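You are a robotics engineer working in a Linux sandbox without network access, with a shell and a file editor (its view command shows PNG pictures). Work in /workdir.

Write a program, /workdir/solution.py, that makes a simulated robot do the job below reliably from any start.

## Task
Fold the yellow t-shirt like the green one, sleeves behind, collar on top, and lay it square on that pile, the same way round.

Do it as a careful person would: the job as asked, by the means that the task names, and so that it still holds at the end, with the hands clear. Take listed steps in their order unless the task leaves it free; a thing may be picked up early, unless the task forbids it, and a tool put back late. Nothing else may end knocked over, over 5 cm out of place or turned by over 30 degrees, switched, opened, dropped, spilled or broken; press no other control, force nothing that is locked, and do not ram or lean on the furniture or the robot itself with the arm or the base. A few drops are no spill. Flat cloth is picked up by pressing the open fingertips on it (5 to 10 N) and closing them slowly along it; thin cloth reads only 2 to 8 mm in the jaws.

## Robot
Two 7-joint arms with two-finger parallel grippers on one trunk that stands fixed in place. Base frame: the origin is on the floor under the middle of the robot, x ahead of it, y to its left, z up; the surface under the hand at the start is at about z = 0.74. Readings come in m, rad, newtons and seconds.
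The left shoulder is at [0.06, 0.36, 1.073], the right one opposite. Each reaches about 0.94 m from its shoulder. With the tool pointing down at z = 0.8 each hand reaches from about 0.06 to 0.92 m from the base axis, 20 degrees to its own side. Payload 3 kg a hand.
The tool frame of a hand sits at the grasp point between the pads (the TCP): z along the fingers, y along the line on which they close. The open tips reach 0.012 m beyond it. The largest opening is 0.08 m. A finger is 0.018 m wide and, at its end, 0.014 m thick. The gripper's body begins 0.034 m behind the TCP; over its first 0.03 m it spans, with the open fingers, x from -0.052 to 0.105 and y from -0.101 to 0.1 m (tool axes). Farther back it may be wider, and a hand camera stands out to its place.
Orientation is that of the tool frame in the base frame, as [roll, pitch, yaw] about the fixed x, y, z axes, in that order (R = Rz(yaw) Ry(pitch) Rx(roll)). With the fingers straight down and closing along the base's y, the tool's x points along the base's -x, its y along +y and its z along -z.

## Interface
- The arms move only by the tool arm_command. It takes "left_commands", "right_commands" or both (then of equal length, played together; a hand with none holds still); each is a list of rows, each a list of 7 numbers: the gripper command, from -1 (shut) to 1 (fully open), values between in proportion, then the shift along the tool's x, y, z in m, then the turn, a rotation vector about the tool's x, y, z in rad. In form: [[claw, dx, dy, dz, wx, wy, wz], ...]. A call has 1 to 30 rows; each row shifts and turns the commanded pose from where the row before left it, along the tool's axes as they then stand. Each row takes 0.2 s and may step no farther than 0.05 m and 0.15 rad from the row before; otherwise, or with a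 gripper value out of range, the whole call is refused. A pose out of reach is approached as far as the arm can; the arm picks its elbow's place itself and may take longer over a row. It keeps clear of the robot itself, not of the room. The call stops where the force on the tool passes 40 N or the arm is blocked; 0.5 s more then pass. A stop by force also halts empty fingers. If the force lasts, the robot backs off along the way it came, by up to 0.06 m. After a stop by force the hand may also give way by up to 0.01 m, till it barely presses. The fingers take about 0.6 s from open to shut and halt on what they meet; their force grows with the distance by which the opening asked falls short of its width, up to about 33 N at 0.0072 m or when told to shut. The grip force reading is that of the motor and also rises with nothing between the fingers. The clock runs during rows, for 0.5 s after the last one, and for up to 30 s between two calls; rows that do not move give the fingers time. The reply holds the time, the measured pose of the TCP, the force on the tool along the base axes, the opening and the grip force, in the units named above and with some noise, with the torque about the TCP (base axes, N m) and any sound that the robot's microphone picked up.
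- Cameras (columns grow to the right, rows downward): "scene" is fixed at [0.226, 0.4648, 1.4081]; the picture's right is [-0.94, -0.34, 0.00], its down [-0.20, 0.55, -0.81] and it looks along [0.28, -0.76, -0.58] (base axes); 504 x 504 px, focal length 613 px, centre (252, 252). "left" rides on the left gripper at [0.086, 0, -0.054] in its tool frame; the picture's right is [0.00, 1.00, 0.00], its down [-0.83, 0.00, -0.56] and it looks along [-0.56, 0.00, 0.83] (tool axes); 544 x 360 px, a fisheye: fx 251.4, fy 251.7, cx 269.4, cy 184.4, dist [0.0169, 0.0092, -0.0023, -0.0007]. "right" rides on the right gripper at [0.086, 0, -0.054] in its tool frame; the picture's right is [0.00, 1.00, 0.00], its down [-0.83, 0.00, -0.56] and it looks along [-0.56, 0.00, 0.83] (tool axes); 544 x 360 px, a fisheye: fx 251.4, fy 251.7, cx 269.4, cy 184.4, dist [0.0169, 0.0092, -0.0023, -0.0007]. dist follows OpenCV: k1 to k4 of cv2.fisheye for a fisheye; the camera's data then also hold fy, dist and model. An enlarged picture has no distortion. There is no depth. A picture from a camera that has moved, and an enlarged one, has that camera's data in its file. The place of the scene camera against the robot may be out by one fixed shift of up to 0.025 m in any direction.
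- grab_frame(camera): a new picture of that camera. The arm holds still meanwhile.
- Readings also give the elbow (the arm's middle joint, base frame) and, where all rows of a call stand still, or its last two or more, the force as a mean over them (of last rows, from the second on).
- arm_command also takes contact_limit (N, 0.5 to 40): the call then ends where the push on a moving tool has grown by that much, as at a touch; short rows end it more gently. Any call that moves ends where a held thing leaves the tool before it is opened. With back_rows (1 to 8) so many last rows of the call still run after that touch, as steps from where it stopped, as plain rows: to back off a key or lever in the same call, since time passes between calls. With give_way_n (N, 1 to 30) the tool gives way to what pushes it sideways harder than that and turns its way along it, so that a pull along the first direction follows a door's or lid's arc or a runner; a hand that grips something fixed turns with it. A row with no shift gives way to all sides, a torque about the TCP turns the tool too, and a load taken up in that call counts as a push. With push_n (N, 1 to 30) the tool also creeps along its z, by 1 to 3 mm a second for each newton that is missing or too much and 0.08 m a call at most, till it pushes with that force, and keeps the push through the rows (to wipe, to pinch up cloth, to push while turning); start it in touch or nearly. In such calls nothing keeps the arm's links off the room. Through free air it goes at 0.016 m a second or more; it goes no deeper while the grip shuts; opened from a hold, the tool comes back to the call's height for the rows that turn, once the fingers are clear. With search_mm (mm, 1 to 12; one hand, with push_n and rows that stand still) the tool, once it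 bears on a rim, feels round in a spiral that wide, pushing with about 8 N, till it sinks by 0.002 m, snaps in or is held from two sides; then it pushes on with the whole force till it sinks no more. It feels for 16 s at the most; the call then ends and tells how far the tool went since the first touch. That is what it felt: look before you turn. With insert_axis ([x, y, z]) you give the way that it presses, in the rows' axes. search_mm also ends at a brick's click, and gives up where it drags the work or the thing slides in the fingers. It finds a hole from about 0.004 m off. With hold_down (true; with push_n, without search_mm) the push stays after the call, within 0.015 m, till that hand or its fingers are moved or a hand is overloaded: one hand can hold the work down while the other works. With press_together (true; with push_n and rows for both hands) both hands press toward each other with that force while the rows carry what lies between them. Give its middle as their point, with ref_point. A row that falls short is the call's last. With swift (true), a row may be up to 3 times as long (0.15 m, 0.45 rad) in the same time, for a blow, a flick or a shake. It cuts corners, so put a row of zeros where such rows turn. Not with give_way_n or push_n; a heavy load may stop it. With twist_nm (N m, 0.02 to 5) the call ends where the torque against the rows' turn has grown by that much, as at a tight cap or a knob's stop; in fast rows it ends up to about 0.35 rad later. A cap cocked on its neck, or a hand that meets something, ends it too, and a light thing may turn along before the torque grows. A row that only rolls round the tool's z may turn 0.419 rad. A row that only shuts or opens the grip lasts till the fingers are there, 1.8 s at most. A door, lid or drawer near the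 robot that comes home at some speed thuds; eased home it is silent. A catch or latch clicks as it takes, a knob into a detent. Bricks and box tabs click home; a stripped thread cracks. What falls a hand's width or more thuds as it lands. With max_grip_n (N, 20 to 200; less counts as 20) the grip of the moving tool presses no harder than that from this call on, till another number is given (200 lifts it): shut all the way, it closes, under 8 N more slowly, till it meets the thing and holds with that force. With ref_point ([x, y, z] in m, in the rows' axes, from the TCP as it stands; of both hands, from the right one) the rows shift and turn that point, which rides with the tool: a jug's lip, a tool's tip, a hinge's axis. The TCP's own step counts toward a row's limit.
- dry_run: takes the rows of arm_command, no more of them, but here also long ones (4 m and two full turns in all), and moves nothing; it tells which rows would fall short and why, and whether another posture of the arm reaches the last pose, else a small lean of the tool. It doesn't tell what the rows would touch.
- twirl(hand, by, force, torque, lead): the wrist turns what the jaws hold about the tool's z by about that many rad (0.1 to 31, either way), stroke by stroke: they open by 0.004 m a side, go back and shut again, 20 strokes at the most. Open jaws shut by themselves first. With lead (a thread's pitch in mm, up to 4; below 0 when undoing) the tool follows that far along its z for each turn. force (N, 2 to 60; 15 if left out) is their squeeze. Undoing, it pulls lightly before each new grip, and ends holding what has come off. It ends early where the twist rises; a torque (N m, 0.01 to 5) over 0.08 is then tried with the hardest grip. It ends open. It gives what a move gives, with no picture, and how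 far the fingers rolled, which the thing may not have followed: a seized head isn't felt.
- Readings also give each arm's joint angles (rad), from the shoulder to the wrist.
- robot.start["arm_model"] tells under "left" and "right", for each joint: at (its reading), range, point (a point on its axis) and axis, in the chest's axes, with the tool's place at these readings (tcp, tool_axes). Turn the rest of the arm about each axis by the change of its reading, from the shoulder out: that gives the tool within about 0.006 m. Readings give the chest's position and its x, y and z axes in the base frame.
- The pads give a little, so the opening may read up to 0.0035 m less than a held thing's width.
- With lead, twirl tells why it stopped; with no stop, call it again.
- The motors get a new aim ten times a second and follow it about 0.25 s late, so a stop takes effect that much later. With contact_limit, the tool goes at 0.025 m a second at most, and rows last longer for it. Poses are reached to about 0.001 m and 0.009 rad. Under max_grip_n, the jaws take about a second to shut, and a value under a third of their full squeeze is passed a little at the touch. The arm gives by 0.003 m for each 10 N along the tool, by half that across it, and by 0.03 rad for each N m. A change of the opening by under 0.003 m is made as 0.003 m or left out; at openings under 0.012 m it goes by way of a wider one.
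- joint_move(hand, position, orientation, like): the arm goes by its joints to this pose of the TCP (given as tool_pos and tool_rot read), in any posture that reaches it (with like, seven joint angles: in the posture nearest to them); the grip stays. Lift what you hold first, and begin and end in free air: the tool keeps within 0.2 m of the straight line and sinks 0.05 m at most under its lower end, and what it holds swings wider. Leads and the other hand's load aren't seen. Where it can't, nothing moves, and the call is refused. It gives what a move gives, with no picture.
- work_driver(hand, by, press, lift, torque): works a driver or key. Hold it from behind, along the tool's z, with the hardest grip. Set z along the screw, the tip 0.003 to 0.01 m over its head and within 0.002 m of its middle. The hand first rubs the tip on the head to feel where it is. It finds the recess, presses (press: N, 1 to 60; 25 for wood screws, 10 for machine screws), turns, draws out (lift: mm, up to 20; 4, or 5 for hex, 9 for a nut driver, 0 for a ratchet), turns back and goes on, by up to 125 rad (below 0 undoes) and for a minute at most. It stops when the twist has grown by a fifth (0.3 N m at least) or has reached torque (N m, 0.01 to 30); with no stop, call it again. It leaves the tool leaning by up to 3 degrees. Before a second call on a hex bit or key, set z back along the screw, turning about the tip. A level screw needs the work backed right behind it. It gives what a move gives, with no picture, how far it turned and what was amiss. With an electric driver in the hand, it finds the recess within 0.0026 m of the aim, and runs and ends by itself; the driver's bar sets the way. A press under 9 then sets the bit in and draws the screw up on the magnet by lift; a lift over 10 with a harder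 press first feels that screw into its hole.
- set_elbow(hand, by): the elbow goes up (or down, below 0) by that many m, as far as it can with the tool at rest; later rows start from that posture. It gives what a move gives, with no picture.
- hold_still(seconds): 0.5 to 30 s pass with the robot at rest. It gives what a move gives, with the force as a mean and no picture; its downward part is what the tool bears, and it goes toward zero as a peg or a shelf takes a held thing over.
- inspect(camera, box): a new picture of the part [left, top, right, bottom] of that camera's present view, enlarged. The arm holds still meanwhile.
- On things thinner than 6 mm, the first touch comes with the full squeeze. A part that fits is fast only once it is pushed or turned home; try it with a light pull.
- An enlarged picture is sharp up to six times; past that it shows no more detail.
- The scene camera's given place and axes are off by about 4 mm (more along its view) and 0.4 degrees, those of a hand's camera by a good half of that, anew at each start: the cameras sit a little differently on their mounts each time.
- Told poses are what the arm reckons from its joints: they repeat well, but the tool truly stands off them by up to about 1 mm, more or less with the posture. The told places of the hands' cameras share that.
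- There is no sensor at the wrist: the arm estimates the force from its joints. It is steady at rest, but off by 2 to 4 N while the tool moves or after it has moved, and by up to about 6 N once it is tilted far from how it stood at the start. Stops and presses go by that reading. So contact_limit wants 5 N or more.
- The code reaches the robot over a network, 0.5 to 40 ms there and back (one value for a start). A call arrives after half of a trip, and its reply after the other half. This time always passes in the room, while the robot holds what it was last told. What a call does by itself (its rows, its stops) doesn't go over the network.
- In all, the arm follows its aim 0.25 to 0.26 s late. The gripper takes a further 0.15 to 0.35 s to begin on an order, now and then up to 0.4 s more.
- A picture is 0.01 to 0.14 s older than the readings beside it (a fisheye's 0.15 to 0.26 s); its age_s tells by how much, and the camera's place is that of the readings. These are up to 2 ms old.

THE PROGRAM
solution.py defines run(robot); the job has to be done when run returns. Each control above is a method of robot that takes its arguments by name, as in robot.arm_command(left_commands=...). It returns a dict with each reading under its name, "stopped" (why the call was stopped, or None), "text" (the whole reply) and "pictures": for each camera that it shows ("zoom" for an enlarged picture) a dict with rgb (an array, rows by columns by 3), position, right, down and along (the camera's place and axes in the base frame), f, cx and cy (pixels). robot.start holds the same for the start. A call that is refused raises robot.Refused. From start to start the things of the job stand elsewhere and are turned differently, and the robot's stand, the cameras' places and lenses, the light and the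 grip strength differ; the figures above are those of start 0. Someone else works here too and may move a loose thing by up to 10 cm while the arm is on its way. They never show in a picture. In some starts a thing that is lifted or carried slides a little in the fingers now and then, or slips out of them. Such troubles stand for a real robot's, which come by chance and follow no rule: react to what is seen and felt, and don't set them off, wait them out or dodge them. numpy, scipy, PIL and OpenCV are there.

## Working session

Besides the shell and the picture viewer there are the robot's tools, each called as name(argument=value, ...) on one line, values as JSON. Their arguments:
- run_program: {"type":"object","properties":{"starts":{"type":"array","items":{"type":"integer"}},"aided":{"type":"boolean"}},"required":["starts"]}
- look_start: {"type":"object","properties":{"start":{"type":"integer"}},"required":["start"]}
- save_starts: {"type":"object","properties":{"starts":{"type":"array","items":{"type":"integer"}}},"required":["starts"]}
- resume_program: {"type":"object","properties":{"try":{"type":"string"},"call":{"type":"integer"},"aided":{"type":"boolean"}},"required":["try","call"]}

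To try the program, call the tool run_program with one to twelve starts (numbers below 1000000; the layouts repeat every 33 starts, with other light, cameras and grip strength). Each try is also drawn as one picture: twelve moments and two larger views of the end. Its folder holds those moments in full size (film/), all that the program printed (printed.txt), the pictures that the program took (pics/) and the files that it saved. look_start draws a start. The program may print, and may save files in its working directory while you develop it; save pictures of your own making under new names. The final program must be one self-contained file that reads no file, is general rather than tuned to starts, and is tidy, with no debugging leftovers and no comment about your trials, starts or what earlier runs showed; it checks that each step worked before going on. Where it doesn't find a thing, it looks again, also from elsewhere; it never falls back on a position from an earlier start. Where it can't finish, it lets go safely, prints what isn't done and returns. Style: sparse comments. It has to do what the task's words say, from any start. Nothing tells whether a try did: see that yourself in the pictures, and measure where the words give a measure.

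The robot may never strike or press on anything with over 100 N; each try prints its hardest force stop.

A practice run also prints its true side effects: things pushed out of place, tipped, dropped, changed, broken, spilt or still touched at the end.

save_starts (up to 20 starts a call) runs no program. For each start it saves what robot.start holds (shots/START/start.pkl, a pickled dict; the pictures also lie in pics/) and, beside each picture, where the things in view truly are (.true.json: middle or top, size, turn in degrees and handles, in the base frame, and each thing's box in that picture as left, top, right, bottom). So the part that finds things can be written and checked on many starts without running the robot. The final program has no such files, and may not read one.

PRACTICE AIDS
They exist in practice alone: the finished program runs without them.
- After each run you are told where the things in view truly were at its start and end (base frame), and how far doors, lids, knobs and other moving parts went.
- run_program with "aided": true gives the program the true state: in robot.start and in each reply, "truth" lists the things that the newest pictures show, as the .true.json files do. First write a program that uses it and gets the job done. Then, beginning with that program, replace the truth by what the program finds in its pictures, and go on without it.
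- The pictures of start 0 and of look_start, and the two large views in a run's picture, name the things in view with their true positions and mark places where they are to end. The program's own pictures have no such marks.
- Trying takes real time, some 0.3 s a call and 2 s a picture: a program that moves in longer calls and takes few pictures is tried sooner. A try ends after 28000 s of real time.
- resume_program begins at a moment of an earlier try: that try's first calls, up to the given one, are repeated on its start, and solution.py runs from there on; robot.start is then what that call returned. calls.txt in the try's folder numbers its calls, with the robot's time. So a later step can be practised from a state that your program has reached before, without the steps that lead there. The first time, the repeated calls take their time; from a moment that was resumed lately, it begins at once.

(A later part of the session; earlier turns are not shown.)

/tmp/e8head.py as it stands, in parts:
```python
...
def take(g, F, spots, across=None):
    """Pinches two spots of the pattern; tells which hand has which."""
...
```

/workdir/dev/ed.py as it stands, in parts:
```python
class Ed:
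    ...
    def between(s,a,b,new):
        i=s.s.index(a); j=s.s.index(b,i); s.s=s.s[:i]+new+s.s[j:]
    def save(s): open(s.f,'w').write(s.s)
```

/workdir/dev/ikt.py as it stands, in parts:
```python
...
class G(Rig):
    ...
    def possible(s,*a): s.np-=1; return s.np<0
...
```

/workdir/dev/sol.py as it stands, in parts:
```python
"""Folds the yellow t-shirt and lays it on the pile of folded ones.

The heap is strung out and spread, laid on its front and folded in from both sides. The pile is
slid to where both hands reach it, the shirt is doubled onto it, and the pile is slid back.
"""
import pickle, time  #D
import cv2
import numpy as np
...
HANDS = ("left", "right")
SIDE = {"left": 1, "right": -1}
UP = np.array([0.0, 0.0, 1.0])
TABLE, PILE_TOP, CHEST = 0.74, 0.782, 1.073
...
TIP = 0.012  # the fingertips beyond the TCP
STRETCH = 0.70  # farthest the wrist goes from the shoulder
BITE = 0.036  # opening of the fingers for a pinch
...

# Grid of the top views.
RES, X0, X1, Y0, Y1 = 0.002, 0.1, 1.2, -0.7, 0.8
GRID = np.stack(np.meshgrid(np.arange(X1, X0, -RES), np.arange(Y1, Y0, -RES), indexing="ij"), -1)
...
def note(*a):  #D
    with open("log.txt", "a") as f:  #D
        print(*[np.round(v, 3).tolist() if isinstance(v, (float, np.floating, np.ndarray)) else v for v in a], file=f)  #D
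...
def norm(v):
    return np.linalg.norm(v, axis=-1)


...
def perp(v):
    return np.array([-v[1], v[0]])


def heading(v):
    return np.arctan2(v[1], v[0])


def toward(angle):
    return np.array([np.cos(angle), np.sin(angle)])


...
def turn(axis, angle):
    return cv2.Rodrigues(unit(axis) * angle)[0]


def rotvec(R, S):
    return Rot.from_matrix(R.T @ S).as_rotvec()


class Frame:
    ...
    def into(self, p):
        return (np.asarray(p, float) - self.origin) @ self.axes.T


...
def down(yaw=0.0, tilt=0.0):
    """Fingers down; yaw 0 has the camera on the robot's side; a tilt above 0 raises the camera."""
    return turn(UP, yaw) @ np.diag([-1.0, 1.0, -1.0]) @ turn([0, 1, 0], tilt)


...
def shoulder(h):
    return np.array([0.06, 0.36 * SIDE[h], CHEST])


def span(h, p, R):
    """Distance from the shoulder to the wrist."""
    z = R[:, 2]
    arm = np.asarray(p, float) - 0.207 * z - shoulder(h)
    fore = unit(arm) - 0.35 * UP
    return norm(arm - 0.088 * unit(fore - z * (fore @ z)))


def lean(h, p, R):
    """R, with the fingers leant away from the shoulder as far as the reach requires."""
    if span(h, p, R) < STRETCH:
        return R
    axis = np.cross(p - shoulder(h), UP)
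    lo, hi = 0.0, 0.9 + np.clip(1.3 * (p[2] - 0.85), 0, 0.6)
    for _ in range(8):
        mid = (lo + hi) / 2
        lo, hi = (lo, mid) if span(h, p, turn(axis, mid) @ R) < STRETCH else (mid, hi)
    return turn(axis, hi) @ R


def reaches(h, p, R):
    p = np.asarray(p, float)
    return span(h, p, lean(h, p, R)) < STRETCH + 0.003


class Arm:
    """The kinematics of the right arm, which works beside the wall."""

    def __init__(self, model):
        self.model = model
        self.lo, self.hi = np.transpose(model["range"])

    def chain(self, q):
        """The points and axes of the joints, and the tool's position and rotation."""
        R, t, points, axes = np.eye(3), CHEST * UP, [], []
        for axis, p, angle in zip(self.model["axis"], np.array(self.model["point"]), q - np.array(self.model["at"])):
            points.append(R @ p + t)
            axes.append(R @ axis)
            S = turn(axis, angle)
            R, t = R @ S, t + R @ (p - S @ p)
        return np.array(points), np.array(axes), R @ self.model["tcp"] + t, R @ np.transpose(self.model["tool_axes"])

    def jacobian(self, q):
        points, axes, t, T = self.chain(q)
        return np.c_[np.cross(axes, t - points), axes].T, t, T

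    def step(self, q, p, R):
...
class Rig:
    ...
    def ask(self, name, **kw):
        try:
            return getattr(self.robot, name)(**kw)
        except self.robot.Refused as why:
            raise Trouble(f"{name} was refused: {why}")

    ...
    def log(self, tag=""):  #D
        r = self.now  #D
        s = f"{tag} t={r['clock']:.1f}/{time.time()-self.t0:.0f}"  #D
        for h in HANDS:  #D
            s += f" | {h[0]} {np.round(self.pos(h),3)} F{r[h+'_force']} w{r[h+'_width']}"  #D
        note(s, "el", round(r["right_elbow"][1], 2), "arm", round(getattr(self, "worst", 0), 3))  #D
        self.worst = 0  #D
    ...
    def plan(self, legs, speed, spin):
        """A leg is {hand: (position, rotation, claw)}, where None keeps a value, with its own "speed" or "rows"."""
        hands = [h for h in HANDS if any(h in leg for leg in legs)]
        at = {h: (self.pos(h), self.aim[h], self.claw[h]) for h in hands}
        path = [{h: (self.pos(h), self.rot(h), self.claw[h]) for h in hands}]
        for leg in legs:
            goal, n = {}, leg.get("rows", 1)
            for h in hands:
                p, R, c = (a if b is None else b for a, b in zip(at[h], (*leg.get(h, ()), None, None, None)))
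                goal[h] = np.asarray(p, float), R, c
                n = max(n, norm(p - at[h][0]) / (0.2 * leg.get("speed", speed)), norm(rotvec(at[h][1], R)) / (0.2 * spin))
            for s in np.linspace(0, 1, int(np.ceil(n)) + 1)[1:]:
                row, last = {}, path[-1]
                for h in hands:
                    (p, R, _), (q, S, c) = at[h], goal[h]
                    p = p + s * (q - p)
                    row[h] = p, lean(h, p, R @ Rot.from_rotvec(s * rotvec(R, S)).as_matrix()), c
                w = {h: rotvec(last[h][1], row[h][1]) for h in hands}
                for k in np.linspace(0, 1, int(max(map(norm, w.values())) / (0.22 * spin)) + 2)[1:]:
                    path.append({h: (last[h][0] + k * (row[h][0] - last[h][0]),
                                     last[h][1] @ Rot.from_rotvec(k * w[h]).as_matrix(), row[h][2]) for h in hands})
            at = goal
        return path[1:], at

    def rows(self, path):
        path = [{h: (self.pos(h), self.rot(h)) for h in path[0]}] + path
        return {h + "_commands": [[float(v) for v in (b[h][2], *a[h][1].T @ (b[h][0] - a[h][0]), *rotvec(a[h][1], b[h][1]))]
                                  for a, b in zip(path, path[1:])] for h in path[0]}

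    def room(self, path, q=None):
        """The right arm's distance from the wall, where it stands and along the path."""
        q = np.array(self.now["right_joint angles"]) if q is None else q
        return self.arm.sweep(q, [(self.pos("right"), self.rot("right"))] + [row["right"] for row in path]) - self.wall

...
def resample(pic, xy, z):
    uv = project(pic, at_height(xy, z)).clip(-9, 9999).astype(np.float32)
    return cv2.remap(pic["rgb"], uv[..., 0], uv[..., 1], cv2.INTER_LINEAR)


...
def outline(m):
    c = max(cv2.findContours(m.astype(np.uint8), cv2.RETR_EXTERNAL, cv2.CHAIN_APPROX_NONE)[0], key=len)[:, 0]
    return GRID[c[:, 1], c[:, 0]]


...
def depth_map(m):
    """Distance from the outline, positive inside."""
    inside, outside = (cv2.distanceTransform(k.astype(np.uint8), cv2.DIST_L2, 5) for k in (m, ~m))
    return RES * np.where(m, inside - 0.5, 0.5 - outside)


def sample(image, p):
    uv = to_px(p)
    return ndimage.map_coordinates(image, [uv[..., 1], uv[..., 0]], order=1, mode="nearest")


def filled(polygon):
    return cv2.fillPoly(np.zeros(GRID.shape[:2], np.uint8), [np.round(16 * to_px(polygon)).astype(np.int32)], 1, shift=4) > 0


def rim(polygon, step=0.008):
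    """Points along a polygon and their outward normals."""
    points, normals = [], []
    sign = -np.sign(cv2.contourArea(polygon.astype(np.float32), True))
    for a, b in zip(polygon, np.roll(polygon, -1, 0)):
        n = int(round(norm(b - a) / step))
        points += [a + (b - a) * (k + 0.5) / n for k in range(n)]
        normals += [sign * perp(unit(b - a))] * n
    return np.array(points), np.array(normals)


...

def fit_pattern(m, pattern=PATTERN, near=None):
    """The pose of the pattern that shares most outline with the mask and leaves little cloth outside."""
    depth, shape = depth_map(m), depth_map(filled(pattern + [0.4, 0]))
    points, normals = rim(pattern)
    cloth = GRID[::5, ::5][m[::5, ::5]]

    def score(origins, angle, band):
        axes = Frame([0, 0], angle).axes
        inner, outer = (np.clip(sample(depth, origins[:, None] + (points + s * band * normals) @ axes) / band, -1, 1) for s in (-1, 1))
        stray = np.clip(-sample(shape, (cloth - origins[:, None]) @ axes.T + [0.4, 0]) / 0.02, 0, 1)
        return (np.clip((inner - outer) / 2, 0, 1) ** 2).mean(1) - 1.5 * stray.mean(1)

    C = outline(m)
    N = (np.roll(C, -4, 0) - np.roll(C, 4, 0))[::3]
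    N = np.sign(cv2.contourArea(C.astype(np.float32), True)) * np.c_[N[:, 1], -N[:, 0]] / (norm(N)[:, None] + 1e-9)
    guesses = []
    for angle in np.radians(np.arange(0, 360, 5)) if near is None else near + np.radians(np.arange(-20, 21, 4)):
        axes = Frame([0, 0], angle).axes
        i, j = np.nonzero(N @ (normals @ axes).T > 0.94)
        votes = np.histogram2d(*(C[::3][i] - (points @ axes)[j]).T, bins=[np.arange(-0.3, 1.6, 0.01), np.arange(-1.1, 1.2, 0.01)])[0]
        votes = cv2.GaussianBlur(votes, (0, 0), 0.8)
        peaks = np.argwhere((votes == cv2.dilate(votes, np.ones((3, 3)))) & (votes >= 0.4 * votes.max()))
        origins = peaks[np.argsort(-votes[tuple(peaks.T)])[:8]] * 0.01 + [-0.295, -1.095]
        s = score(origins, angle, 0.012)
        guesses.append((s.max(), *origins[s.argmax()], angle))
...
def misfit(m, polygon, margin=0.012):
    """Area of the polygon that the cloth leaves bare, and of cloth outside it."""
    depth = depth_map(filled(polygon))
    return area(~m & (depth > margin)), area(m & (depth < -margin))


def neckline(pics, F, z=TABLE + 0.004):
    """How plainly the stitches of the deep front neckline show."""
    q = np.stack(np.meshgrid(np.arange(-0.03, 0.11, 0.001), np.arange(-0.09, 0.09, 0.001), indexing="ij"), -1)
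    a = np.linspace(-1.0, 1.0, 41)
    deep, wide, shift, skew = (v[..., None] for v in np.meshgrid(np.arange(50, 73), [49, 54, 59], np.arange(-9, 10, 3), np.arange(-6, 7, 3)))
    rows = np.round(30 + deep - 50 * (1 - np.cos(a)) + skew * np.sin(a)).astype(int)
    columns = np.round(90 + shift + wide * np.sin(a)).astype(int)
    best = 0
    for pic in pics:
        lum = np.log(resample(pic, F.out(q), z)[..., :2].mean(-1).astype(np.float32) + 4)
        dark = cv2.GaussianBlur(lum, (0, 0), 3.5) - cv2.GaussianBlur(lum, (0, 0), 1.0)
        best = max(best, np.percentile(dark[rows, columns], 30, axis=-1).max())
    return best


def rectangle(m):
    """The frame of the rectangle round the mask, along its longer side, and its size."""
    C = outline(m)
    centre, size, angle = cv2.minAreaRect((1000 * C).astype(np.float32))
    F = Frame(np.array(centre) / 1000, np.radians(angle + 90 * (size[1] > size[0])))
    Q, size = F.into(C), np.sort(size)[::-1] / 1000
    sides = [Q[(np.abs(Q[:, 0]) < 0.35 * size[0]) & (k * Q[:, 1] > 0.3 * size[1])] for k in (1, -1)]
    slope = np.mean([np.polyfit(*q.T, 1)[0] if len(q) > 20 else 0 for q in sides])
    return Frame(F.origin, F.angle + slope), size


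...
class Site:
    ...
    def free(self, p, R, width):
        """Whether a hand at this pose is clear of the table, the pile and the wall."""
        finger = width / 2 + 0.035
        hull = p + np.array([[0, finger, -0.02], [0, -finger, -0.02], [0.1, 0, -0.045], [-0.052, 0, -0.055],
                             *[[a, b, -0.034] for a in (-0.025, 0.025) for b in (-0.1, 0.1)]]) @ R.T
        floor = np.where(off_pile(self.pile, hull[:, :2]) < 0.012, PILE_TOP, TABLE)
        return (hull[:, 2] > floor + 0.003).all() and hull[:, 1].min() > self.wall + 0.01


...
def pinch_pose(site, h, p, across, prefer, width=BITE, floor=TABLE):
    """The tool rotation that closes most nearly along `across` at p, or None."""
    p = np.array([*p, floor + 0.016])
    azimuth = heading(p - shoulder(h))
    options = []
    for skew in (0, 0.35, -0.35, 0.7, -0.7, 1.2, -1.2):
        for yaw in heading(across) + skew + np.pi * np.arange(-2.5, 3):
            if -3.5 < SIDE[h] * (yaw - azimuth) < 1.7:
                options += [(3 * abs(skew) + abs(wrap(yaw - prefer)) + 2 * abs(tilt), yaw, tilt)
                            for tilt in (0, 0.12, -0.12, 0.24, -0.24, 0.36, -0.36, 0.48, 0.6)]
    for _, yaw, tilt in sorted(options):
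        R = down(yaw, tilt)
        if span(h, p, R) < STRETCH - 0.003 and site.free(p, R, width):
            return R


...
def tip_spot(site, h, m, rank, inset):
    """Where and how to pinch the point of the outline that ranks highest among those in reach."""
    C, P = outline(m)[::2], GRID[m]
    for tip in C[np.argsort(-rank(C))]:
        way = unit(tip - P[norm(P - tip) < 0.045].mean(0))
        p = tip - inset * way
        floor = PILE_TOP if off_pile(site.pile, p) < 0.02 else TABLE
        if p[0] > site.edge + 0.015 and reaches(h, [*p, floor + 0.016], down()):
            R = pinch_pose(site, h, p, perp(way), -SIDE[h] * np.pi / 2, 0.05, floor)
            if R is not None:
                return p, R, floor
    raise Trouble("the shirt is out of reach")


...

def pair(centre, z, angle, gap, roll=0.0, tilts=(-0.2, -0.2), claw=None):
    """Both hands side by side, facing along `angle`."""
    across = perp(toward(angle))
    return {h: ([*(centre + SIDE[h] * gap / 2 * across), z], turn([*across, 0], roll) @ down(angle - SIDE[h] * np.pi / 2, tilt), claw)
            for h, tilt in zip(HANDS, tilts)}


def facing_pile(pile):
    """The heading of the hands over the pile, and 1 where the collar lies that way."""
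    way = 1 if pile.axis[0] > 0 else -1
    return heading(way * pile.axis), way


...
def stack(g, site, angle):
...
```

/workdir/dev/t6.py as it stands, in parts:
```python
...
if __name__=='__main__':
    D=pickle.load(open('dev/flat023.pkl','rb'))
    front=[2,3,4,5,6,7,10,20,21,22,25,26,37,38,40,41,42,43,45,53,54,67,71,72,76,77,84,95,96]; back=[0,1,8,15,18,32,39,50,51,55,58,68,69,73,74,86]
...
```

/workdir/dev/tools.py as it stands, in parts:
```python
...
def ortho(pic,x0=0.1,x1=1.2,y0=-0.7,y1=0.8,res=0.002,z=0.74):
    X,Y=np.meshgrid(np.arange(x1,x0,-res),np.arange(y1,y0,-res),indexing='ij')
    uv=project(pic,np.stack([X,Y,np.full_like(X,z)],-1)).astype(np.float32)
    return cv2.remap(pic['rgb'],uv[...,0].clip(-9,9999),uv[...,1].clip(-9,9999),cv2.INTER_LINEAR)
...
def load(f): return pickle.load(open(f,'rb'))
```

```bash
cd /workdir && cat dev/pk.py; grep -H -e 'packet' -e '^strip' -e 'hung' runs/023_start*/log.txt | grep -e packet -e strip | cut -c1-230; ls runs/023_start2 runs/023_start2/film | head -150 | tr '\n' ' '
```

```text
"""packet close-up: pk.py cx cy z files..."""
from dev.tools import *
import sys
cx,cy,z=map(float,sys.argv[1:4]); ims=[]
for f in sys.argv[4:]:
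    im=ortho(load(f),cx-0.16,cx+0.16,cy-0.16,cy+0.16,0.0006,z)[...,::-1].copy()
    a,b=int(0.0945/0.0006),int(0.1145/0.0006); c=im.shape[0]//2
    cv2.rectangle(im,(c-a,c-b),(c+a,c+b),(255,0,0),1); ims.append(im)
cv2.imwrite('dev/m1.png',np.hstack(ims))
runs/023_start2/log.txt:strip t=321.4/4824 | l [0.557 0.201 1.17 ] F[-0.1, 0.1, 1.0] w0.0798 | r [ 0.555 -0.138  1.169] F[1.3, 0.8, 0.4] w0.0801 el -0.33 arm -0.446
runs/023_start2/log.txt:strip 0.502 [0.562, 0.248] -90.898 widths [0.174, 0.176, 0.179, 0.181, 0.18] bare/stray cm2 0.0 0.04
runs/023_start2/log.txt:strip t=346.0/4885 | l [0.559 0.198 1.17 ] F[-1.0, 0.6, 0.9] w0.0798 | r [ 0.56  -0.142  1.17 ] F[-1.1, -1.3, 2.2] w0.0801 el -0.33 arm -0.473
runs/023_start2/log.txt:strip 0.502 [0.563, 0.247] -90.839 widths [0.172, 0.174, 0.179, 0.179, 0.18] bare/stray cm2 0.0 0.0
runs/023_start2/log.txt:packet edges [-0.012, 0.004, -0.013, 0.01] bare/stray 5.28 0.0 neck 0 [{'name': 'yellow t-shirt', 'centre': [0.499, -0.343, 0.799], 'corners': [[0.384, -0.408, 0.792], [0.557, -0.447, 0.806], [0.59, -0.285,
runs/023_start25/log.txt:strip t=246.6/2874 | l [0.532 0.303 1.17 ] F[-2.4, -0.1, 1.5] w0.0799 | r [ 0.533 -0.04   1.17 ] F[0.1, 0.0, 0.7] w0.0792 el -0.31 arm -0.42
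runs/023_start25/log.txt:strip 0.472 [0.531, -0.081] 89.137 widths [0.176, 0.176, 0.174, 0.176, 0.174] bare/stray cm2 0.0 0.0
runs/023_start25/log.txt:strip t=273.2/2949 | l [0.536 0.31  1.17 ] F[-3.2, -2.2, 3.0] w0.0799 | r [ 0.536 -0.031  1.171] F[-1.0, -0.5, 0.3] w0.0799 el -0.31 arm -0.458
runs/023_start25/log.txt:strip 0.473 [0.531, -0.082] 88.972 widths [0.176, 0.176, 0.173, 0.177, 0.172] bare/stray cm2 0.0 0.0
runs/023_start25/log.txt:strip t=292.7/3247 | l [0.534 0.306 1.172] F[-3.3, -1.5, -0.1] w0.0799 | r [ 0.536 -0.03   1.17 ] F[-0.2, 0.2, -0.4] w0.0799 el -0.31 arm -0.444
runs/023_start25/log.txt:strip 0.515 [0.533, -0.093] 89.643 widths [0.176, 0.176, 0.178, 0.178, 0.176] bare/stray cm2 0.0 0.0
runs/023_start25/log.txt:strip t=314.1/3512 | l [0.536 0.297 1.172] F[-1.8, -0.9, 0.4] w0.0795 | r [ 0.535 -0.043  1.171] F[-0.5, 1.1, 0.9] w0.0799 el -0.31 arm -0.447
runs/023_start25/log.txt:strip 0.519 [0.534, -0.101] 89.857 widths [0.176, 0.176, 0.178, 0.18, 0.174] bare/stray cm2 0.0 0.0
runs/023_start4/log.txt:strip t=546.2/7756 | l [0.556 0.245 1.171] F[-1.2, 1.1, -3.5] w0.0797 | r [ 0.556 -0.095  1.17 ] F[0.3, -1.1, -1.2] w0.0799 el -0.32 arm -0.435
runs/023_start4/log.txt:strip 0.501 [0.561, 0.295] -90.287 widths [0.178, 0.178, 0.176, 0.174, 0.176] bare/stray cm2 0.0 0.0
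runs/023_start4/log.txt:strip t=570.5/7816 | l [0.56  0.243 1.17 ] F[-2.2, 0.1, -1.9] w0.0797 | r [ 0.559 -0.097  1.17 ] F[-2.6, -1.3, 0.7] w0.0799 el -0.32 arm -0.456
runs/023_start4/log.txt:strip 0.487 [0.561, 0.293] -90.389 widths [0.176, 0.178, 0.176, 0.174, 0.176] bare/stray cm2 0.28 0.0
runs/023_start4/log.txt:strip t=590.0/7991 | l [0.559 0.244 1.17 ] F[-1.5, -1.1, -0.3] w0.0799 | r [ 0.562 -0.096  1.169] F[0.6, 0.1, 0.2] w0.0799 el -0.32 arm -0.434
runs/023_start4/log.txt:strip 0.519 [0.563, 0.301] -90.782 widths [0.18, 0.18, 0.178, 0.174, 0.176] bare/stray cm2 0.04 0.0
runs/023_start5/log.txt:strip t=346.4/5010 | l [0.529 0.357 1.17 ] F[-0.7, 1.4, 0.6] w0.0801 | r [0.53  0.018 1.17 ] F[0.0, 0.0, -0.9] w0.0801 el -0.3 arm -0.406
runs/023_start5/log.txt:strip 0.461 [0.532, -0.019] 90.126 widths [0.176, 0.178, 0.191, 0.188, 0.185] bare/stray cm2 1.6 0.0
runs/023_start5/log.txt:strip t=370.2/5066 | l [0.532 0.371 1.17 ] F[-0.4, 2.0, 1.1] w0.0801 | r [0.532 0.032 1.168] F[0.7, -0.9, 1.6] w0.0801 el -0.28 arm -0.454
runs/023_start5/log.txt:strip 0.465 [0.535, -0.02] 90.756 widths [0.176, 0.18, 0.191, 0.185, 0.184] bare/stray cm2 2.24 0.0
runs/023_start5/log.txt:packet edges [-0.027, 0.034, 0.01, 0.012] bare/stray 24.8 12.68 neck 0.0020000000949949026 [{'name': 'yellow t-shirt', 'centre': [0.546, -0.245, 0.794], 'corners': [[0.413, -0.184, 0.767], [0.526, -0.387, 0
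runs/023_start6/log.txt:strip t=410.7/6030 | l [0.556 0.292 1.17 ] F[-1.6, -1.6, 1.7] w0.0801 | r [ 0.557 -0.048  1.17 ] F[-0.1, -4.4, -3.3] w0.0798 el -0.31 arm -0.42
runs/023_start6/log.txt:strip 0.479 [0.559, 0.335] -89.928 widths [0.171, 0.173, 0.178, 0.18, 0.182] bare/stray cm2 0.0 0.0
runs/023_start6/log.txt:strip t=438.0/6085 | l [0.559 0.281 1.17 ] F[-2.7, 0.9, -1.1] w0.0801 | r [ 0.56  -0.059  1.169] F[-0.3, -3.5, -0.4] w0.0798 el -0.31 arm -0.453
runs/023_start6/log.txt:strip 0.477 [0.56, 0.334] -90.191 widths [0.172, 0.173, 0.18, 0.18, 0.182] bare/stray cm2 0.0 0.0
runs/023_start6/log.txt:packet edges [-0.01, 0.018, 0.005, 0.031] bare/stray 6.12 5.4 neck 0.007000000216066837 [{'name': 'yellow t-shirt', 'centre': [0.495, -0.252, 0.796], 'corners': [[0.383, -0.177, 0.787], [0.435, -0.392, 0.76
runs/023_start2: calls.txt film film.png log.txt pics printed.txt solution.py v001_site_l.pkl v002_site_r.pkl v003_pile_r.pkl v004_pile_rz.pkl v005_flat_l.pkl v006_flat_r.pkl v007_flat_lz.pkl v008_flat_rz.pkl v009_trail_r.pkl v010_trail_rz.pkl v011_trail_r.pkl v012_trail_rz.pkl v013_trail_r.pkl v014_trail_rz.pkl v015_trail_r.pkl v016_trail_rz.pkl v017_flat_l.pkl v018_flat_r.pkl v019_flat_lz.pkl v020_flat_rz.pkl v021_flat_l.pkl v022_flat_r.pkl v023_flat_lz.pkl v024_flat_rz.pkl v025_trail_r.pkl v026_trail_rz.pkl v027_trail_r.pkl v028_trail_rz.pkl v029_flat_l.pkl v030_flat_r.pkl v031_flat_lz.pkl v032_flat_rz.pkl v033_flat_l.pkl v034_flat_r.pkl v035_flat_lz.pkl v036_flat_rz.pkl v037_flat_l.pkl v038_flat_r.pkl v039_flat_lz.pkl v040_flat_rz.pkl v041_flat_l.pkl v042_flat_r.pkl v043_flat_lz.pkl v044_flat_rz.pkl v045_one_l.pkl v046_one_r.pkl v047_one_lz.pkl v048_one_rz.pkl v049_strip_l.pkl v050_strip_r.pkl v051_strip_lz.pkl v052_strip_rz.pkl v053_pile_r.pkl v054_pile_rz.pkl v055_pile_r.pkl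 v056_pile_rz.pkl v057_strip_l.pkl v058_strip_r.pkl v059_strip_lz.pkl v060_strip_rz.pkl v061_turned_l.pkl v062_turned_r.pkl v063_pile_r.pkl v064_pile_rz.pkl v065_pile_r.pkl v066_pile_rz.pkl v067_pile_r.pkl v068_pile_rz.pkl  runs/023_start2/film: 00_0s.png 01_19s.png 02_47s.png 03_64s.png 04_93s.png 05_116s.png 06_147s.png 07_177s.png 08_234s.png 09_283s.png 10_352s.png 11_410s.png 
```

```bash
cd /workdir && python3 - <<'EOF'
from dev.tools import *
import glob
ims=[]
for st,c in ((2,(0.49,-0.345)),(5,(0.55,-0.25)),(6,(0.495,-0.26))):
    fs=sorted(glob.glob(f'runs/023_start{st}/v*.pkl'))
    i=[k for k,f in enumerate(fs) if 'turned_r' in f][0]
    f=[f for f in fs[i:] if 'pile_rz' in f][0]
    row=[ortho(load(f),c[0]-0.17,c[0]+0.17,c[1]-0.17,c[1]+0.17,0.00085,0.8)[:400,:400,::-1]]
    for k in (i-1,i):
        row.append(cv2.resize(load(fs[k])['rgb'][...,::-1],(604,400)))
    ims.append(np.hstack(row))
cv2.imwrite('dev/m1.png',np.vstack(ims))
EOF
```

```text
(no output)
```

View /workdir/dev/m1.png

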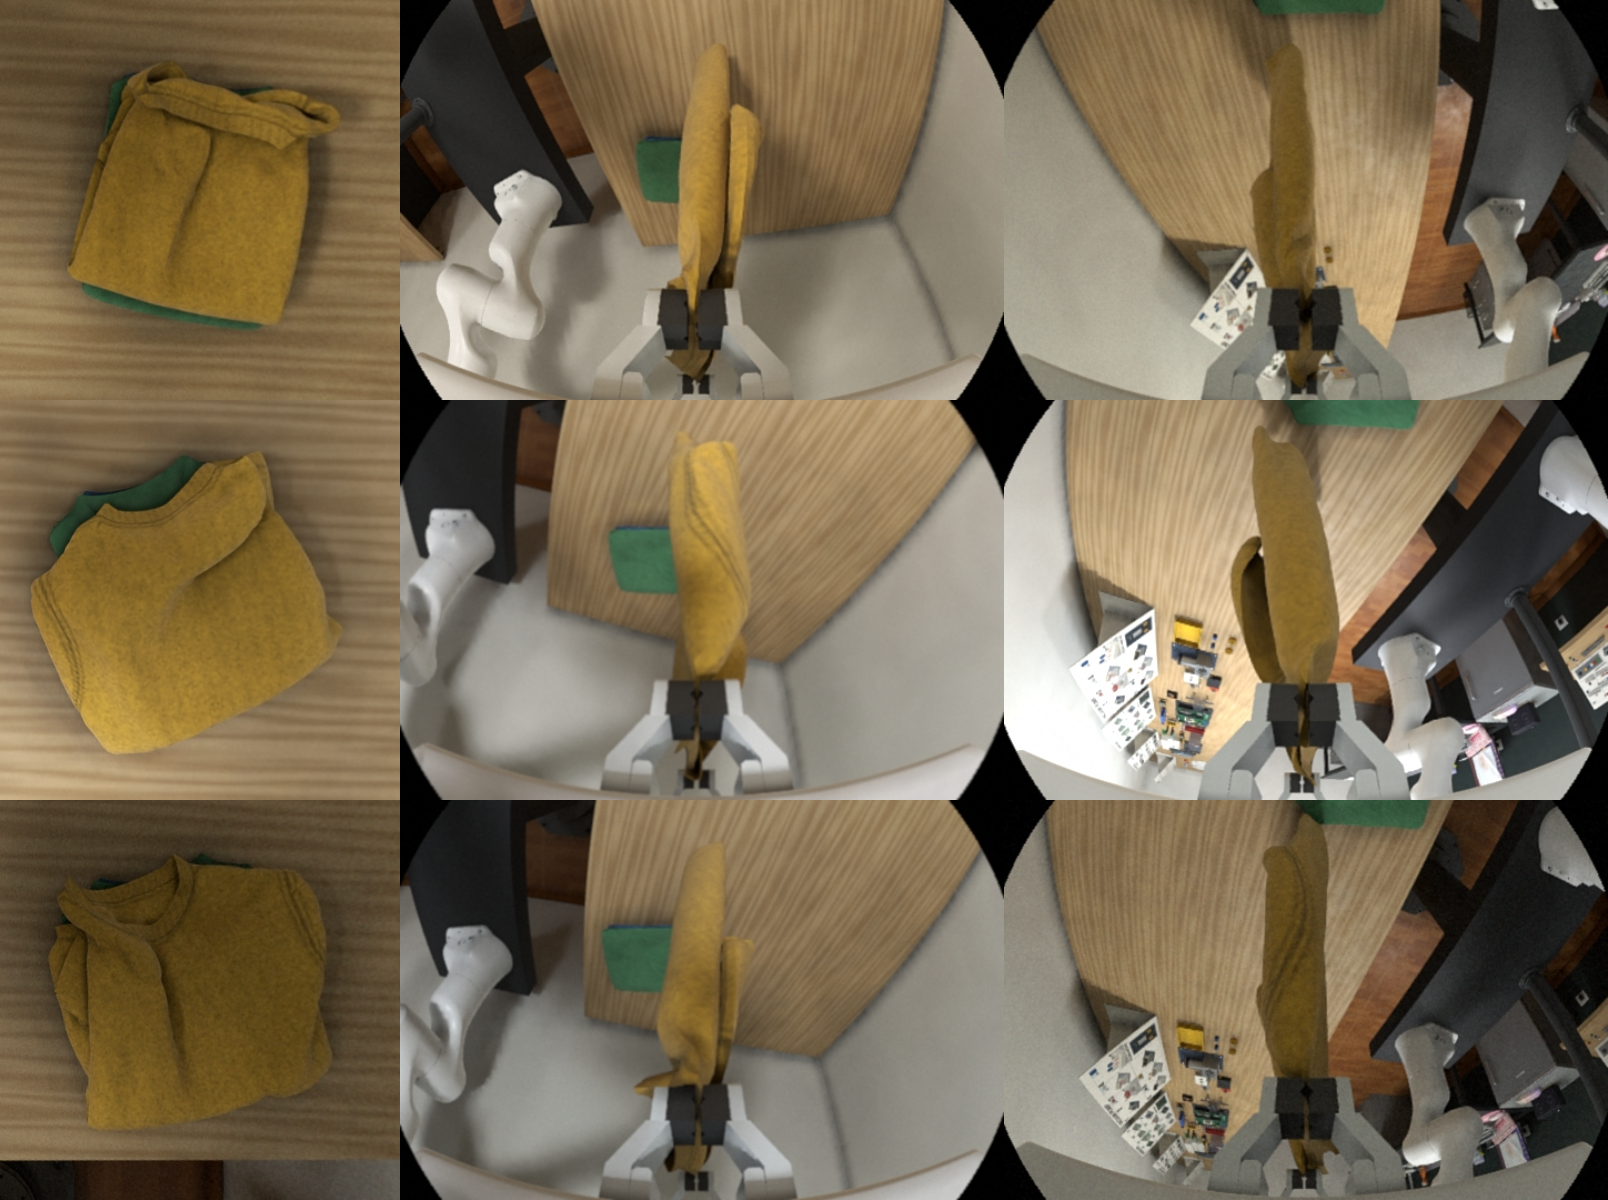

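```bash
cd /workdir && grep -h -A2 '   dry' runs/02[23]_start*/log.txt | grep -v 'every row is in' | cut -c1-330 | head -50; grep -h '   dry' runs/023_start2/log.txt | head -3; head -30 runs/023_start2/calls.txt | cut -c1-200; grep -n -i -m3 -A12 'dry' runs/023_start2/printed.txt | head -20
```

```text
   dry left hand would fall short: row 11 (row 11: the arm would meet the other arm; short by 0.023 m and 0.0 rad; another posture of the arm reaches the last pose)
TROUBLE the arms would meet
   swing [0.019, -0.939, 0.143, 2.635, 0.119, 1.44, -0.412]
--
   dry left hand would fall short: row 2 (row 2: the arm would meet the other arm; short by 0.021 m and 0.0 rad; no clear posture reaches the last pose from here; it does with the tool turned by [-0.175, -0.
   dry left hand would fall short: row 4, 5, 6, 7 (row 4: the arm would meet the other arm; short by 0.019 m and 0.0 rad; no clear posture reaches the last pose from here)
   swing [0.017, -0.937, 0.148, 2.634, 0.117, 1.44, -0.408]
   swing [-0.014, 0.197, 0.066, 1.686, -0.014, 1.26, 1.557]
--
   dry left hand would fall short: row 7 (row 7: the arm would meet the other arm; short by 0.012 m and 0.0 rad; another posture of the arm reaches the last pose)
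TROUBLE the arms would meet
   swing [0.014, -0.935, 0.147, 2.634, 0.119, 1.442, -0.41]
--
   dry right hand would fall short: row 4 (row 4: the arm would meet the other arm; short by 0.019 m and 0.035 rad; another posture of the arm reaches the last pose)
TROUBLE the arms would meet
   dry right hand would fall short: row 2, 3, 4, 5, 6, 7, 8, 9, 10, 11, 12, 13, 14 (row 2: the arm would meet the other arm; short by 0.03 m and 0.0 rad; another posture of the arm reaches the last pose)
   dry right hand would fall short: row 2, 3, 4, 5, 6, 7, 8, 9, 10, 11, 12, 13, 14 (row 2: the arm would meet the other arm; short by 0.03 m and 0.0 rad; another posture of the arm reaches the last pose)
   swing [0.019, -0.941, 0.141, 2.635, 0.117, 1.44, -0.412]
flat t=198.6/2148 | l [0.615 0.306 1.17 ] F[0.7, 1.4, -0.3] w0.08 | r [ 0.614 -0.035  1.169] F[-0.7, 0.1, 0.1] w0.08 el -0.29 arm -0.472
--
   dry right hand would fall short: row 2, 3, 4, 5, 6, 7, 8, 9, 10, 11 (row 2: the arm would meet the other arm; short by 0.047 m and 0.0 rad; another posture of the arm reaches the last pose)
   dry right hand would fall short: row 2, 3, 4, 5, 6, 7, 8, 9, 10, 11 (row 2: the arm would meet the other arm; short by 0.044 m and 0.0 rad; another posture of the arm reaches the last pose)
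   swing [0.017, -0.939, 0.145, 2.635, 0.117, 1.438, -0.412]
flat t=140.7/1525 | l [0.589 0.33  1.17 ] F[-0.2, 2.9, -0.6] w0.0801 | r [ 0.588 -0.01   1.169] F[-2.1, -0.3, 0.8] w0.0801 el -0.29 arm -0.471
--
   dry left hand would fall short: row 2, 3 (row 2: joint 4 at its end (1 is at the shoulder); short by 0.009 m and 0.0 rad; another posture of the arm reaches the last pose)
   !! [array([0.333, 0.266, 0.843]), array([ 0.454, -0.027,  0.844])] ['left hand out of reach, approached as far as the arm can: row 2 (row 2: joint 4 at its end (1 is at the shoulder); short by 0.009 m and 0.0 rad)']
trouble t=364.1/4779 | l [0.333 0.266 0.805] F[-0.5, 2.3, -0.3] w0.0249 | r [ 0.453 -0.028  0.814] F[-1.6, 0.3, 0.0] w0.0249 el -0.27 arm -0.381
--
   dry left hand would fall short: row 1, 2 (row 1: joint 4 at its end (1 is at the shoulder); short by 0.03 m and 0.0 rad; another posture of the arm reaches the last pose)
   dry left hand would fall short: row 1 (row 1: the arm would meet the robot's body; short by 0.04 m and 0.0 rad; another posture of the arm reaches the last pose)
   dry left hand would fall short: row 1, 2, 3 (row 1: joint 4 at its end (1 is at the shoulder); short by 0.048 m and 0.0 rad; another posture of the arm reaches the last pose)
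   !! [array([0.5 , 0.22, 1.12])] ['left hand out of reach, approached as far as the arm can: row 1 (row 1: joint 4 at its end (1 is at the shoulder); short by 0.048 m and 0.0 rad)']
trouble t=368.2/4789 | l [0.333 0.266 0.804] F[-1.0, 2.6, -0.9] w0.0398 | r [ 0.469 -0.065  0.845] F[-3.0, -1.7, -0.5] w0.0398 el -0.29 arm -0.405
   dry left hand would fall short: row 1, 2, 3 (row 1: joint 4 at its end (1 is at the shoulder); short by 0.048 m and 0.0 rad; another posture of the arm reaches the last pose)
   !! [array([0.5 , 0.22, 1.12])] ['left hand out of reach, approached as far as the arm can: row 1 (row 1: joint 4 at its end (1 is at the shoulder); short by 0.048 m and 0.0 rad)']
trouble t=371.4/4795 | l [0.333 0.266 0.804] F[-0.7, 0.5, -1.6] w0.0398 | r [ 0.501 -0.22   1.12 ] F[0.3, 0.8, 1.4] w0.0398 el -0.34 arm -0.457
--
   dry left hand would fall short: row 1, 2 (row 1: joint 4 at its end (1 is at the shoulder); short by 0.086 m and 0.0 rad; another posture of the arm reaches the last pose)
   !! [array([0.547, 0.333, 1.17 ]), array([ 0.547, -0.007,  1.17 ])] ['left hand out of reach, approached as far as the arm can: row 1 (row 1: joint 4 at its end (1 is at the shoulder); short by 0.083 m and 0.0 rad)']
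trouble t=376.0/4802 | l [0.334 0.266 0.806] F[1.8, 2.2, -0.8] w0.0799 | r [ 0.373 -0.24   1.154] F[-0.1, -0.5, 1.0] w0.0799 el -0.36 arm -0.475
--
   dry left hand would fall short: row 1, 2 (row 1: joint 4 at its end (1 is at the shoulder); short by 0.029 m and 0.0 rad; another posture of the arm reaches the last pose)
   dry left hand would fall short: row 1 (row 1: the arm would meet the robot's body; short by 0.04 m and 0.0 rad; another posture of the arm reaches the last pose)
   dry left hand would fall short: row 1 (row 1: joint 4 at its end (1 is at the shoulder); short by 0.045 m and 0.0 rad; another posture of the arm reaches the last pose)
   !! [array([0.5 , 0.22, 1.12])] ['left hand out of reach, approached as far as the arm can: row 1 (row 1: joint 4 at its end (1 is at the shoulder); short by 0.045 m and 0.0 rad)']
trouble t=380.2/4810 | l [0.336 0.267 0.809] F[-1.9, 0.5, 0.0] w0.0398 | r [ 0.375 -0.274  1.207] F[-0.5, 0.2, 1.1] w0.0398 el -0.36 arm -0.479
--
   dry left hand would fall short: row 2, 3, 4, 5 (row 2: joint 4 at its end (1 is at the shoulder); short by 0.005 m and 0.0 rad; another posture of the arm reaches the last pose)
   !! [array([0.328, 0.255, 0.758]), array([ 0.436, -0.03 ,  0.758])] ['left hand out of reach, approached as far as the arm can: row 2 (row 2: joint 4 at its end (1 is at the shoulder); short by 0.005 m and 0.0 rad)']
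1 0.1 s dry_run
2 1.2 s arm_command
3 1.2 s grab_frame
4 1.2 s grab_frame
5 3.8 s joint_move
6 3.8 s grab_frame
7 3.8 s inspect
8 3.9 s grab_frame
9 3.9 s dry_run
10 6.0 s arm_command
11 6.0 s grab_frame
12 6.0 s grab_frame
13 6.2 s inspect
14 6.2 s inspect
15 8.6 s joint_move
16 8.6 s dry_run
17 10.3 s arm_command
18 10.3 s dry_run
19 11.9 s arm_command
20 14.4 s arm_command
21 14.4 s dry_run
22 19.1 s arm_command
23 19.2 s dry_run
24 23.0 s arm_command
25 23.0 s grab_frame
26 23.1 s inspect
27 23.1 s dry_run
28 24.5 s arm_command
29 24.5 s dry_run
30 25.6 s arm_command
```

```bash
cd /workdir && for r in 007_start2 008_start25 009_start25 010_start25 011_start2 012_start25 013_start25 014_start25 015_start25 016_start12 017_start25; do echo "== $r"; cat runs/$r/log.txt runs/$r/printed.txt 2>/dev/null | grep -o 't=[0-9.]*/[0-9]*' | sed -n '1p;$p' | tr '\n' ' '; echo; done; cat runs/014_start25/log.txt runs/014_start25/printed.txt 2>/dev/null | cut -c1-120 | head -40
```

```text
== 007_start2
t=63.6/15 t=138.6/418 
== 008_start25
t=80.3/10 t=157.9/353 
== 009_start25
t=159.0/6 t=200.9/290 
== 010_start25
t=158.9/6 t=158.9/6 
== 011_start2
t=109.0/24 t=117.4/93 
== 012_start25

== 013_start25
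t=162.0/9 t=209.8/391 
== 014_start25
t=2.1/4 t=2.1/4 
== 015_start25
t=3.1/6 t=28.7/61 
== 016_start12
t=8.2/13 t=38.7/93 
== 017_start25
t=162.3/11 t=188.7/244 
   dry {'stopped': None, 'text': 'every row is in reach', 'every row is in reach': ''}
before t=2.1/4 | l [0.381 0.299 1.25 ] F[-2.3, -0.4, -0.2] w0.0799 | r [ 0.381 -0.28   1.2  ] F[-0.5, 0.5, 0.8] w0.0799 
    truth [[0.567, -0.044, 0.741], [0.553, 0.013, 0.742], [0.55, -0.029, 0.763], [0.635, -0.027, 0.741]] neck [0.609, 0.
    {}
Traceback (most recent call last):
  File "solution.py", line 497, in run
    body(g)
    ~~~~^^^
  File "solution.py", line 464, in body
    c = np.array(T["green"][0])
                 ~^^^^^^^^^
KeyError: 'green'
```

```bash
cd /workdir && cat > dev/p1.py <<'EOF'
from dev.ed import Ed
e=Ed()
e.between('"""Folds the yellow','import pickle','''"""Folds the yellow t-shirt and lays it on the pile of folded ones.

The heap is strung out and spread, then shaken out by the shoulders and by the hem and laid face up.
Both sides are tucked under. The pile is slid to where both hands reach it, the shirt is doubled
onto it, and the pile is slid back.
"""
''')
e.between('STRETCH = 0.70','# Grid of the top','''CRAMP, STRETCH = 0.25, 0.70  # least and greatest distance of the wrist from the shoulder
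BITE = 0.036  # opening of the fingers for a pinch
FOLD = 0.097  # the side folds from the shirt's middle line
TAUT = 0.018  # the hands part by this much to keep the shoulders taut
# Corners of the gripper's body in the tool frame.
BODY = np.array([[0.1, 0, -0.045], [-0.052, 0, -0.055], *[[a, b, -0.034] for a in (-0.025, 0.025) for b in (-0.1, 0.1)]])

# Half outline of the open shirt: distance from the neck toward the hem, and from the middle line.
HALF = np.array([[0.014, 0], [0.011, 0.03], [0, 0.053], [0.012, 0.065], [0.044, 0.137], [0.085, 0.2], [0.138, 0.243],
                 [0.2, 0.2], [0.183, 0.163], [0.436, 0.159], [0.436, 0]])
PATTERN = np.vstack([HALF, HALF[-2:0:-1] * [1, -1]])
LENGTH, CUFF, HEM = HALF[-1, 0], HALF[6], HALF[-2]
TOP, BOTTOM, WHOLE = (0, 0.07), (0.3, 1), (0, 1)  # stretches of the outline

# Pairs of points that the hands take.
SHOULDERS = np.array([[0.06, 0.135], [0.06, -0.135]])
HEM_CORNERS = np.array([[0.423, 0.14], [0.423, -0.14]])
CREASE = np.array([[0.408, 0.09], [0.047, FOLD]])

''')
e.between('def lean(h, p, R):','def reaches','''def lean(h, p, R):
    """R, with the fingers leant away from the shoulder or toward it as far as the reach requires."""
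    reach = span(h, p, R)
    if CRAMP < reach < STRETCH:
        return R
    axis = np.cross(p - shoulder(h), UP)
    lo, hi = 0.0, 0.9 + np.clip(1.3 * (p[2] - 0.85), 0, 0.6) if reach > CRAMP else -0.8
    for _ in range(8):
        mid = (lo + hi) / 2
        lo, hi = (lo, mid) if CRAMP < span(h, p, turn(axis, mid) @ R) < STRETCH else (mid, hi)
    return turn(axis, hi) @ R


def pair(centre, z, facing, gap, roll=0.0, tilts=(-0.2, -0.2), claw=None):
    """Both hands side by side; a roll above 0 points the fingertips back."""
    across = perp(toward(facing))
    return {h: ([*(centre + SIDE[h] * gap / 2 * across), z], turn([*across, 0], roll) @ down(facing - SIDE[h] * np.pi / 2, tilt), claw)
            for h, tilt in zip(HANDS, tilts)}


def stance(P):
    """Middle, facing and gap of the hands at P[0] (left) and P[1] (right)."""
    return P.mean(0), heading(perp(P[1] - P[0])), norm(P[0] - P[1])


def burden(P, reach):
    """How hard it is for the hands to stand at P[..., 0, :] (left) and P[..., 1, :] (right)."""
    across = P[..., 0, :] - P[..., 1, :]
    cost = 2 * (0.15 - across[..., 1] / norm(across)).clip(0)
    for k, h in enumerate(HANDS):
        arm, other = P[..., k, :] - shoulder(h)[:2], P[..., 1 - k, :] - shoulder(h)[:2]
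        d = norm(arm)
        room = norm(other - arm * ((other * arm).sum(-1) / d ** 2).clip(0, 1)[..., None])
        cost = cost + 0.5 * (d - reach + 0.12).clip(0) + 10 * (d - reach).clip(0) + 3 * (0.38 - d).clip(0) + (0.18 - room).clip(0)
    return cost


''')
e.between('def reaches','class Arm','')
e.rep('''                    row[h] = p, lean(h, p, R @ Rot.from_rotvec(s * rotvec(R, S)).as_matrix()), c
''','''                    R = lean(h, p, R @ Rot.from_rotvec(s * rotvec(R, S)).as_matrix())
                    row[h] = p + UP * max(TABLE + 0.003 - (p + BODY @ R.T)[:, 2].min(), 0), R, c
''')
e.rep('''    def room(self, path, q=None):''','''    def possible(self, *legs):
        path = [{h: (np.array(p), lean(h, np.array(p), R), 0) for h, (p, R, *_) in leg.items()} for leg in legs]
        text = self.ask("dry_run", **self.rows(path))["text"]
        if "short" in text: note("   impossible", text[:200].replace("\\n", " / "))  #D
        return "short" not in text

    def room(self, path, q=None):''')
e.between('def fit_pattern(','    C = outline(m)\n    N =','''def fit_pattern(m, part, near=None, pattern=PATTERN):
    """The pose in which that stretch of the pattern shares most outline with the mask, and how much."""
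    depth, shape = depth_map(m), depth_map(filled(pattern + [0.4, 0]))
    points, normals = rim(pattern)
    kept = (points[:, 0] >= part[0]) & (points[:, 0] < part[1])
    points, normals = points[kept], normals[kept]
    cloth = GRID[::5, ::5][m[::5, ::5]]
    inside = GRID[::15, ::15][shape[::15, ::15] > 0.015] - [0.4, 0]
    inside = inside[(inside[:, 0] > part[0] - 0.08) & (inside[:, 0] < part[1] + 0.08) & (np.abs(inside[:, 1]) < 0.13)]

    def score(origins, angle, band):
        axes = Frame([0, 0], angle).axes
        inner, outer = (np.clip(sample(depth, origins[:, None] + (points + s * band * normals) @ axes) / band, -1, 1) for s in (-1, 1))
        stray = np.clip(-sample(shape, (cloth - origins[:, None]) @ axes.T + [0.4, 0]) / 0.02, 0, 1)
        bare = np.clip(-sample(depth, origins[:, None] + inside @ axes) / 0.02, 0, 1)
        return (np.clip((inner - outer) / 2, 0, 1) ** 2).mean(1) - stray.mean(1) - bare.mean(1)

''')
e.rep('def rim(polygon, step=0.008)','def rim(polygon, step=0.005)')
e.rep('np.radians(np.arange(-20, 21, 4))','np.radians(np.arange(-24, 25, 4))')
e.between('def neckline(','def rectangle','''def neckline(pics, F, z=TABLE + 0.005):
    """How far from the middle line the stitches of the deep front neckline lie, or None if they do not show."""
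    r, a = np.meshgrid(np.arange(0.04, 0.088, 0.001), np.linspace(-1.1, 1.1, 120), indexing="ij")
    shifts = np.linspace(-0.028, 0.028, 15)
    scores = np.zeros(len(shifts))
    for pic in pics:
        for k, shift in enumerate(shifts):
            rgb = resample(pic, F.out(np.stack([0.012 + r * np.cos(a), shift + r * np.sin(a)], -1)), z)
            lum = ndimage.gaussian_filter1d(np.log(rgb[..., :2].mean(-1) + 4).reshape(len(r), -1, 4).mean(-1), 1.0, axis=0)
            dark = (np.minimum(lum[:-10], lum[10:]) - lum[5:-5]).clip(-0.03, 0.04)
            total = dark[:, 0]
            for column in dark.T[1:]:
                total = column + np.maximum(total, ndimage.maximum_filter1d(total, 3) - 0.015)
            scores[k] = max(scores[k], total.max() / dark.shape[1])
    weight = (scores - scores.max() + 0.006).clip(0)
    note("   neck", scores.max(), weight @ shifts / weight.sum())  #D
    return weight @ shifts / weight.sum() if scores.max() > 0.025 else None


''')
e.between('        hull = p + np.array','        floor = np.where','''        hull = p + np.vstack([BODY, [[0, finger, -0.02], [0, -finger, -0.02]]]) @ R.T
''')
e.rep('if span(h, p, R) < STRETCH - 0.003 and site.free','if CRAMP < span(h, p, R) < STRETCH - 0.003 and site.free')
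e.rep('if p[0] > site.edge + 0.015 and reaches(h, [*p, floor + 0.016], down()):','if p[0] > site.edge + 0.015 and norm(p - shoulder(h)[:2]) < 0.89:')
e.between('def pair(centre, z, angle, gap','def facing_pile','')
e.save()
EOF
python3 -m dev.p1 && cat > dev/t7.py <<'EOF'
import sys; sys.path.insert(0,'dev')
import pickle,cv2,numpy as np, sol as S, time
from sol import *
S.note=lambda *a:None
D=pickle.load(open('dev/flat023.pkl','rb'))
q=np.stack(np.meshgrid(np.arange(-0.05,0.47,0.0035),np.arange(0.28,-0.28,-0.0035),indexing='ij'),-1)
out=[];t0=time.time()
px=lambda Q:np.round(np.c_[(0.28-Q[:,1])/0.0035,(Q[:,0]+0.05)/0.0035]).astype(np.int32)
for i,d in enumerate(D):
    m=d['m']; F,sc=fit_pattern(m,TOP)
    if sc<0.45: continue
    H,hs=fit_pattern(m,BOTTOM,F.angle)
    n=neckline(d['pics'],F)
    p=min(d['pics'],key=lambda p:np.linalg.norm(np.array(p['position'][:2])-F.origin))
    im=S.resample(p,F.out(q),0.745)[...,::-1].copy()
    cv2.polylines(im,[px(PATTERN[PATTERN[:,0]<0.1][[6,7,8,9,10,0,1,2,3,4,5]])],False,(255,0,0),1)
    cv2.polylines(im,[px(F.into(H.out(np.array([[0.3,0.16],[0.436,0.159],[0.436,-0.159],[0.3,-0.16]]))))],False,(0,0,255),1)
    if n is not None: cv2.line(im,*map(tuple,px(np.array([[0,n],[0.09,n]]))),(255,255,255),1)
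    im=np.vstack([np.zeros((30,im.shape[1],3),np.uint8),im])
    b,s=misfit(m,F.out(PATTERN))
    cv2.putText(im,f"{i}: top {sc:.2f} hem {hs:.2f}",(2,12),0,0.42,(255,255,255),1)
    cv2.putText(im,f"bare {b*1e4:.0f} stray {s*1e4:.0f}",(2,26),0,0.42,(255,255,255),1); out.append((hs,im))
print(time.time()-t0)
ims=[im for _,im in sorted(out,key=lambda o:-o[0])]
while len(ims)%10: ims.append(0*ims[0])
cv2.imwrite('dev/m1.png',np.vstack([np.hstack(ims[i:i+10]) for i in range(0,len(ims),10)]))
EOF
python3 dev/t7.py
```

```text
29.07100749015808
```

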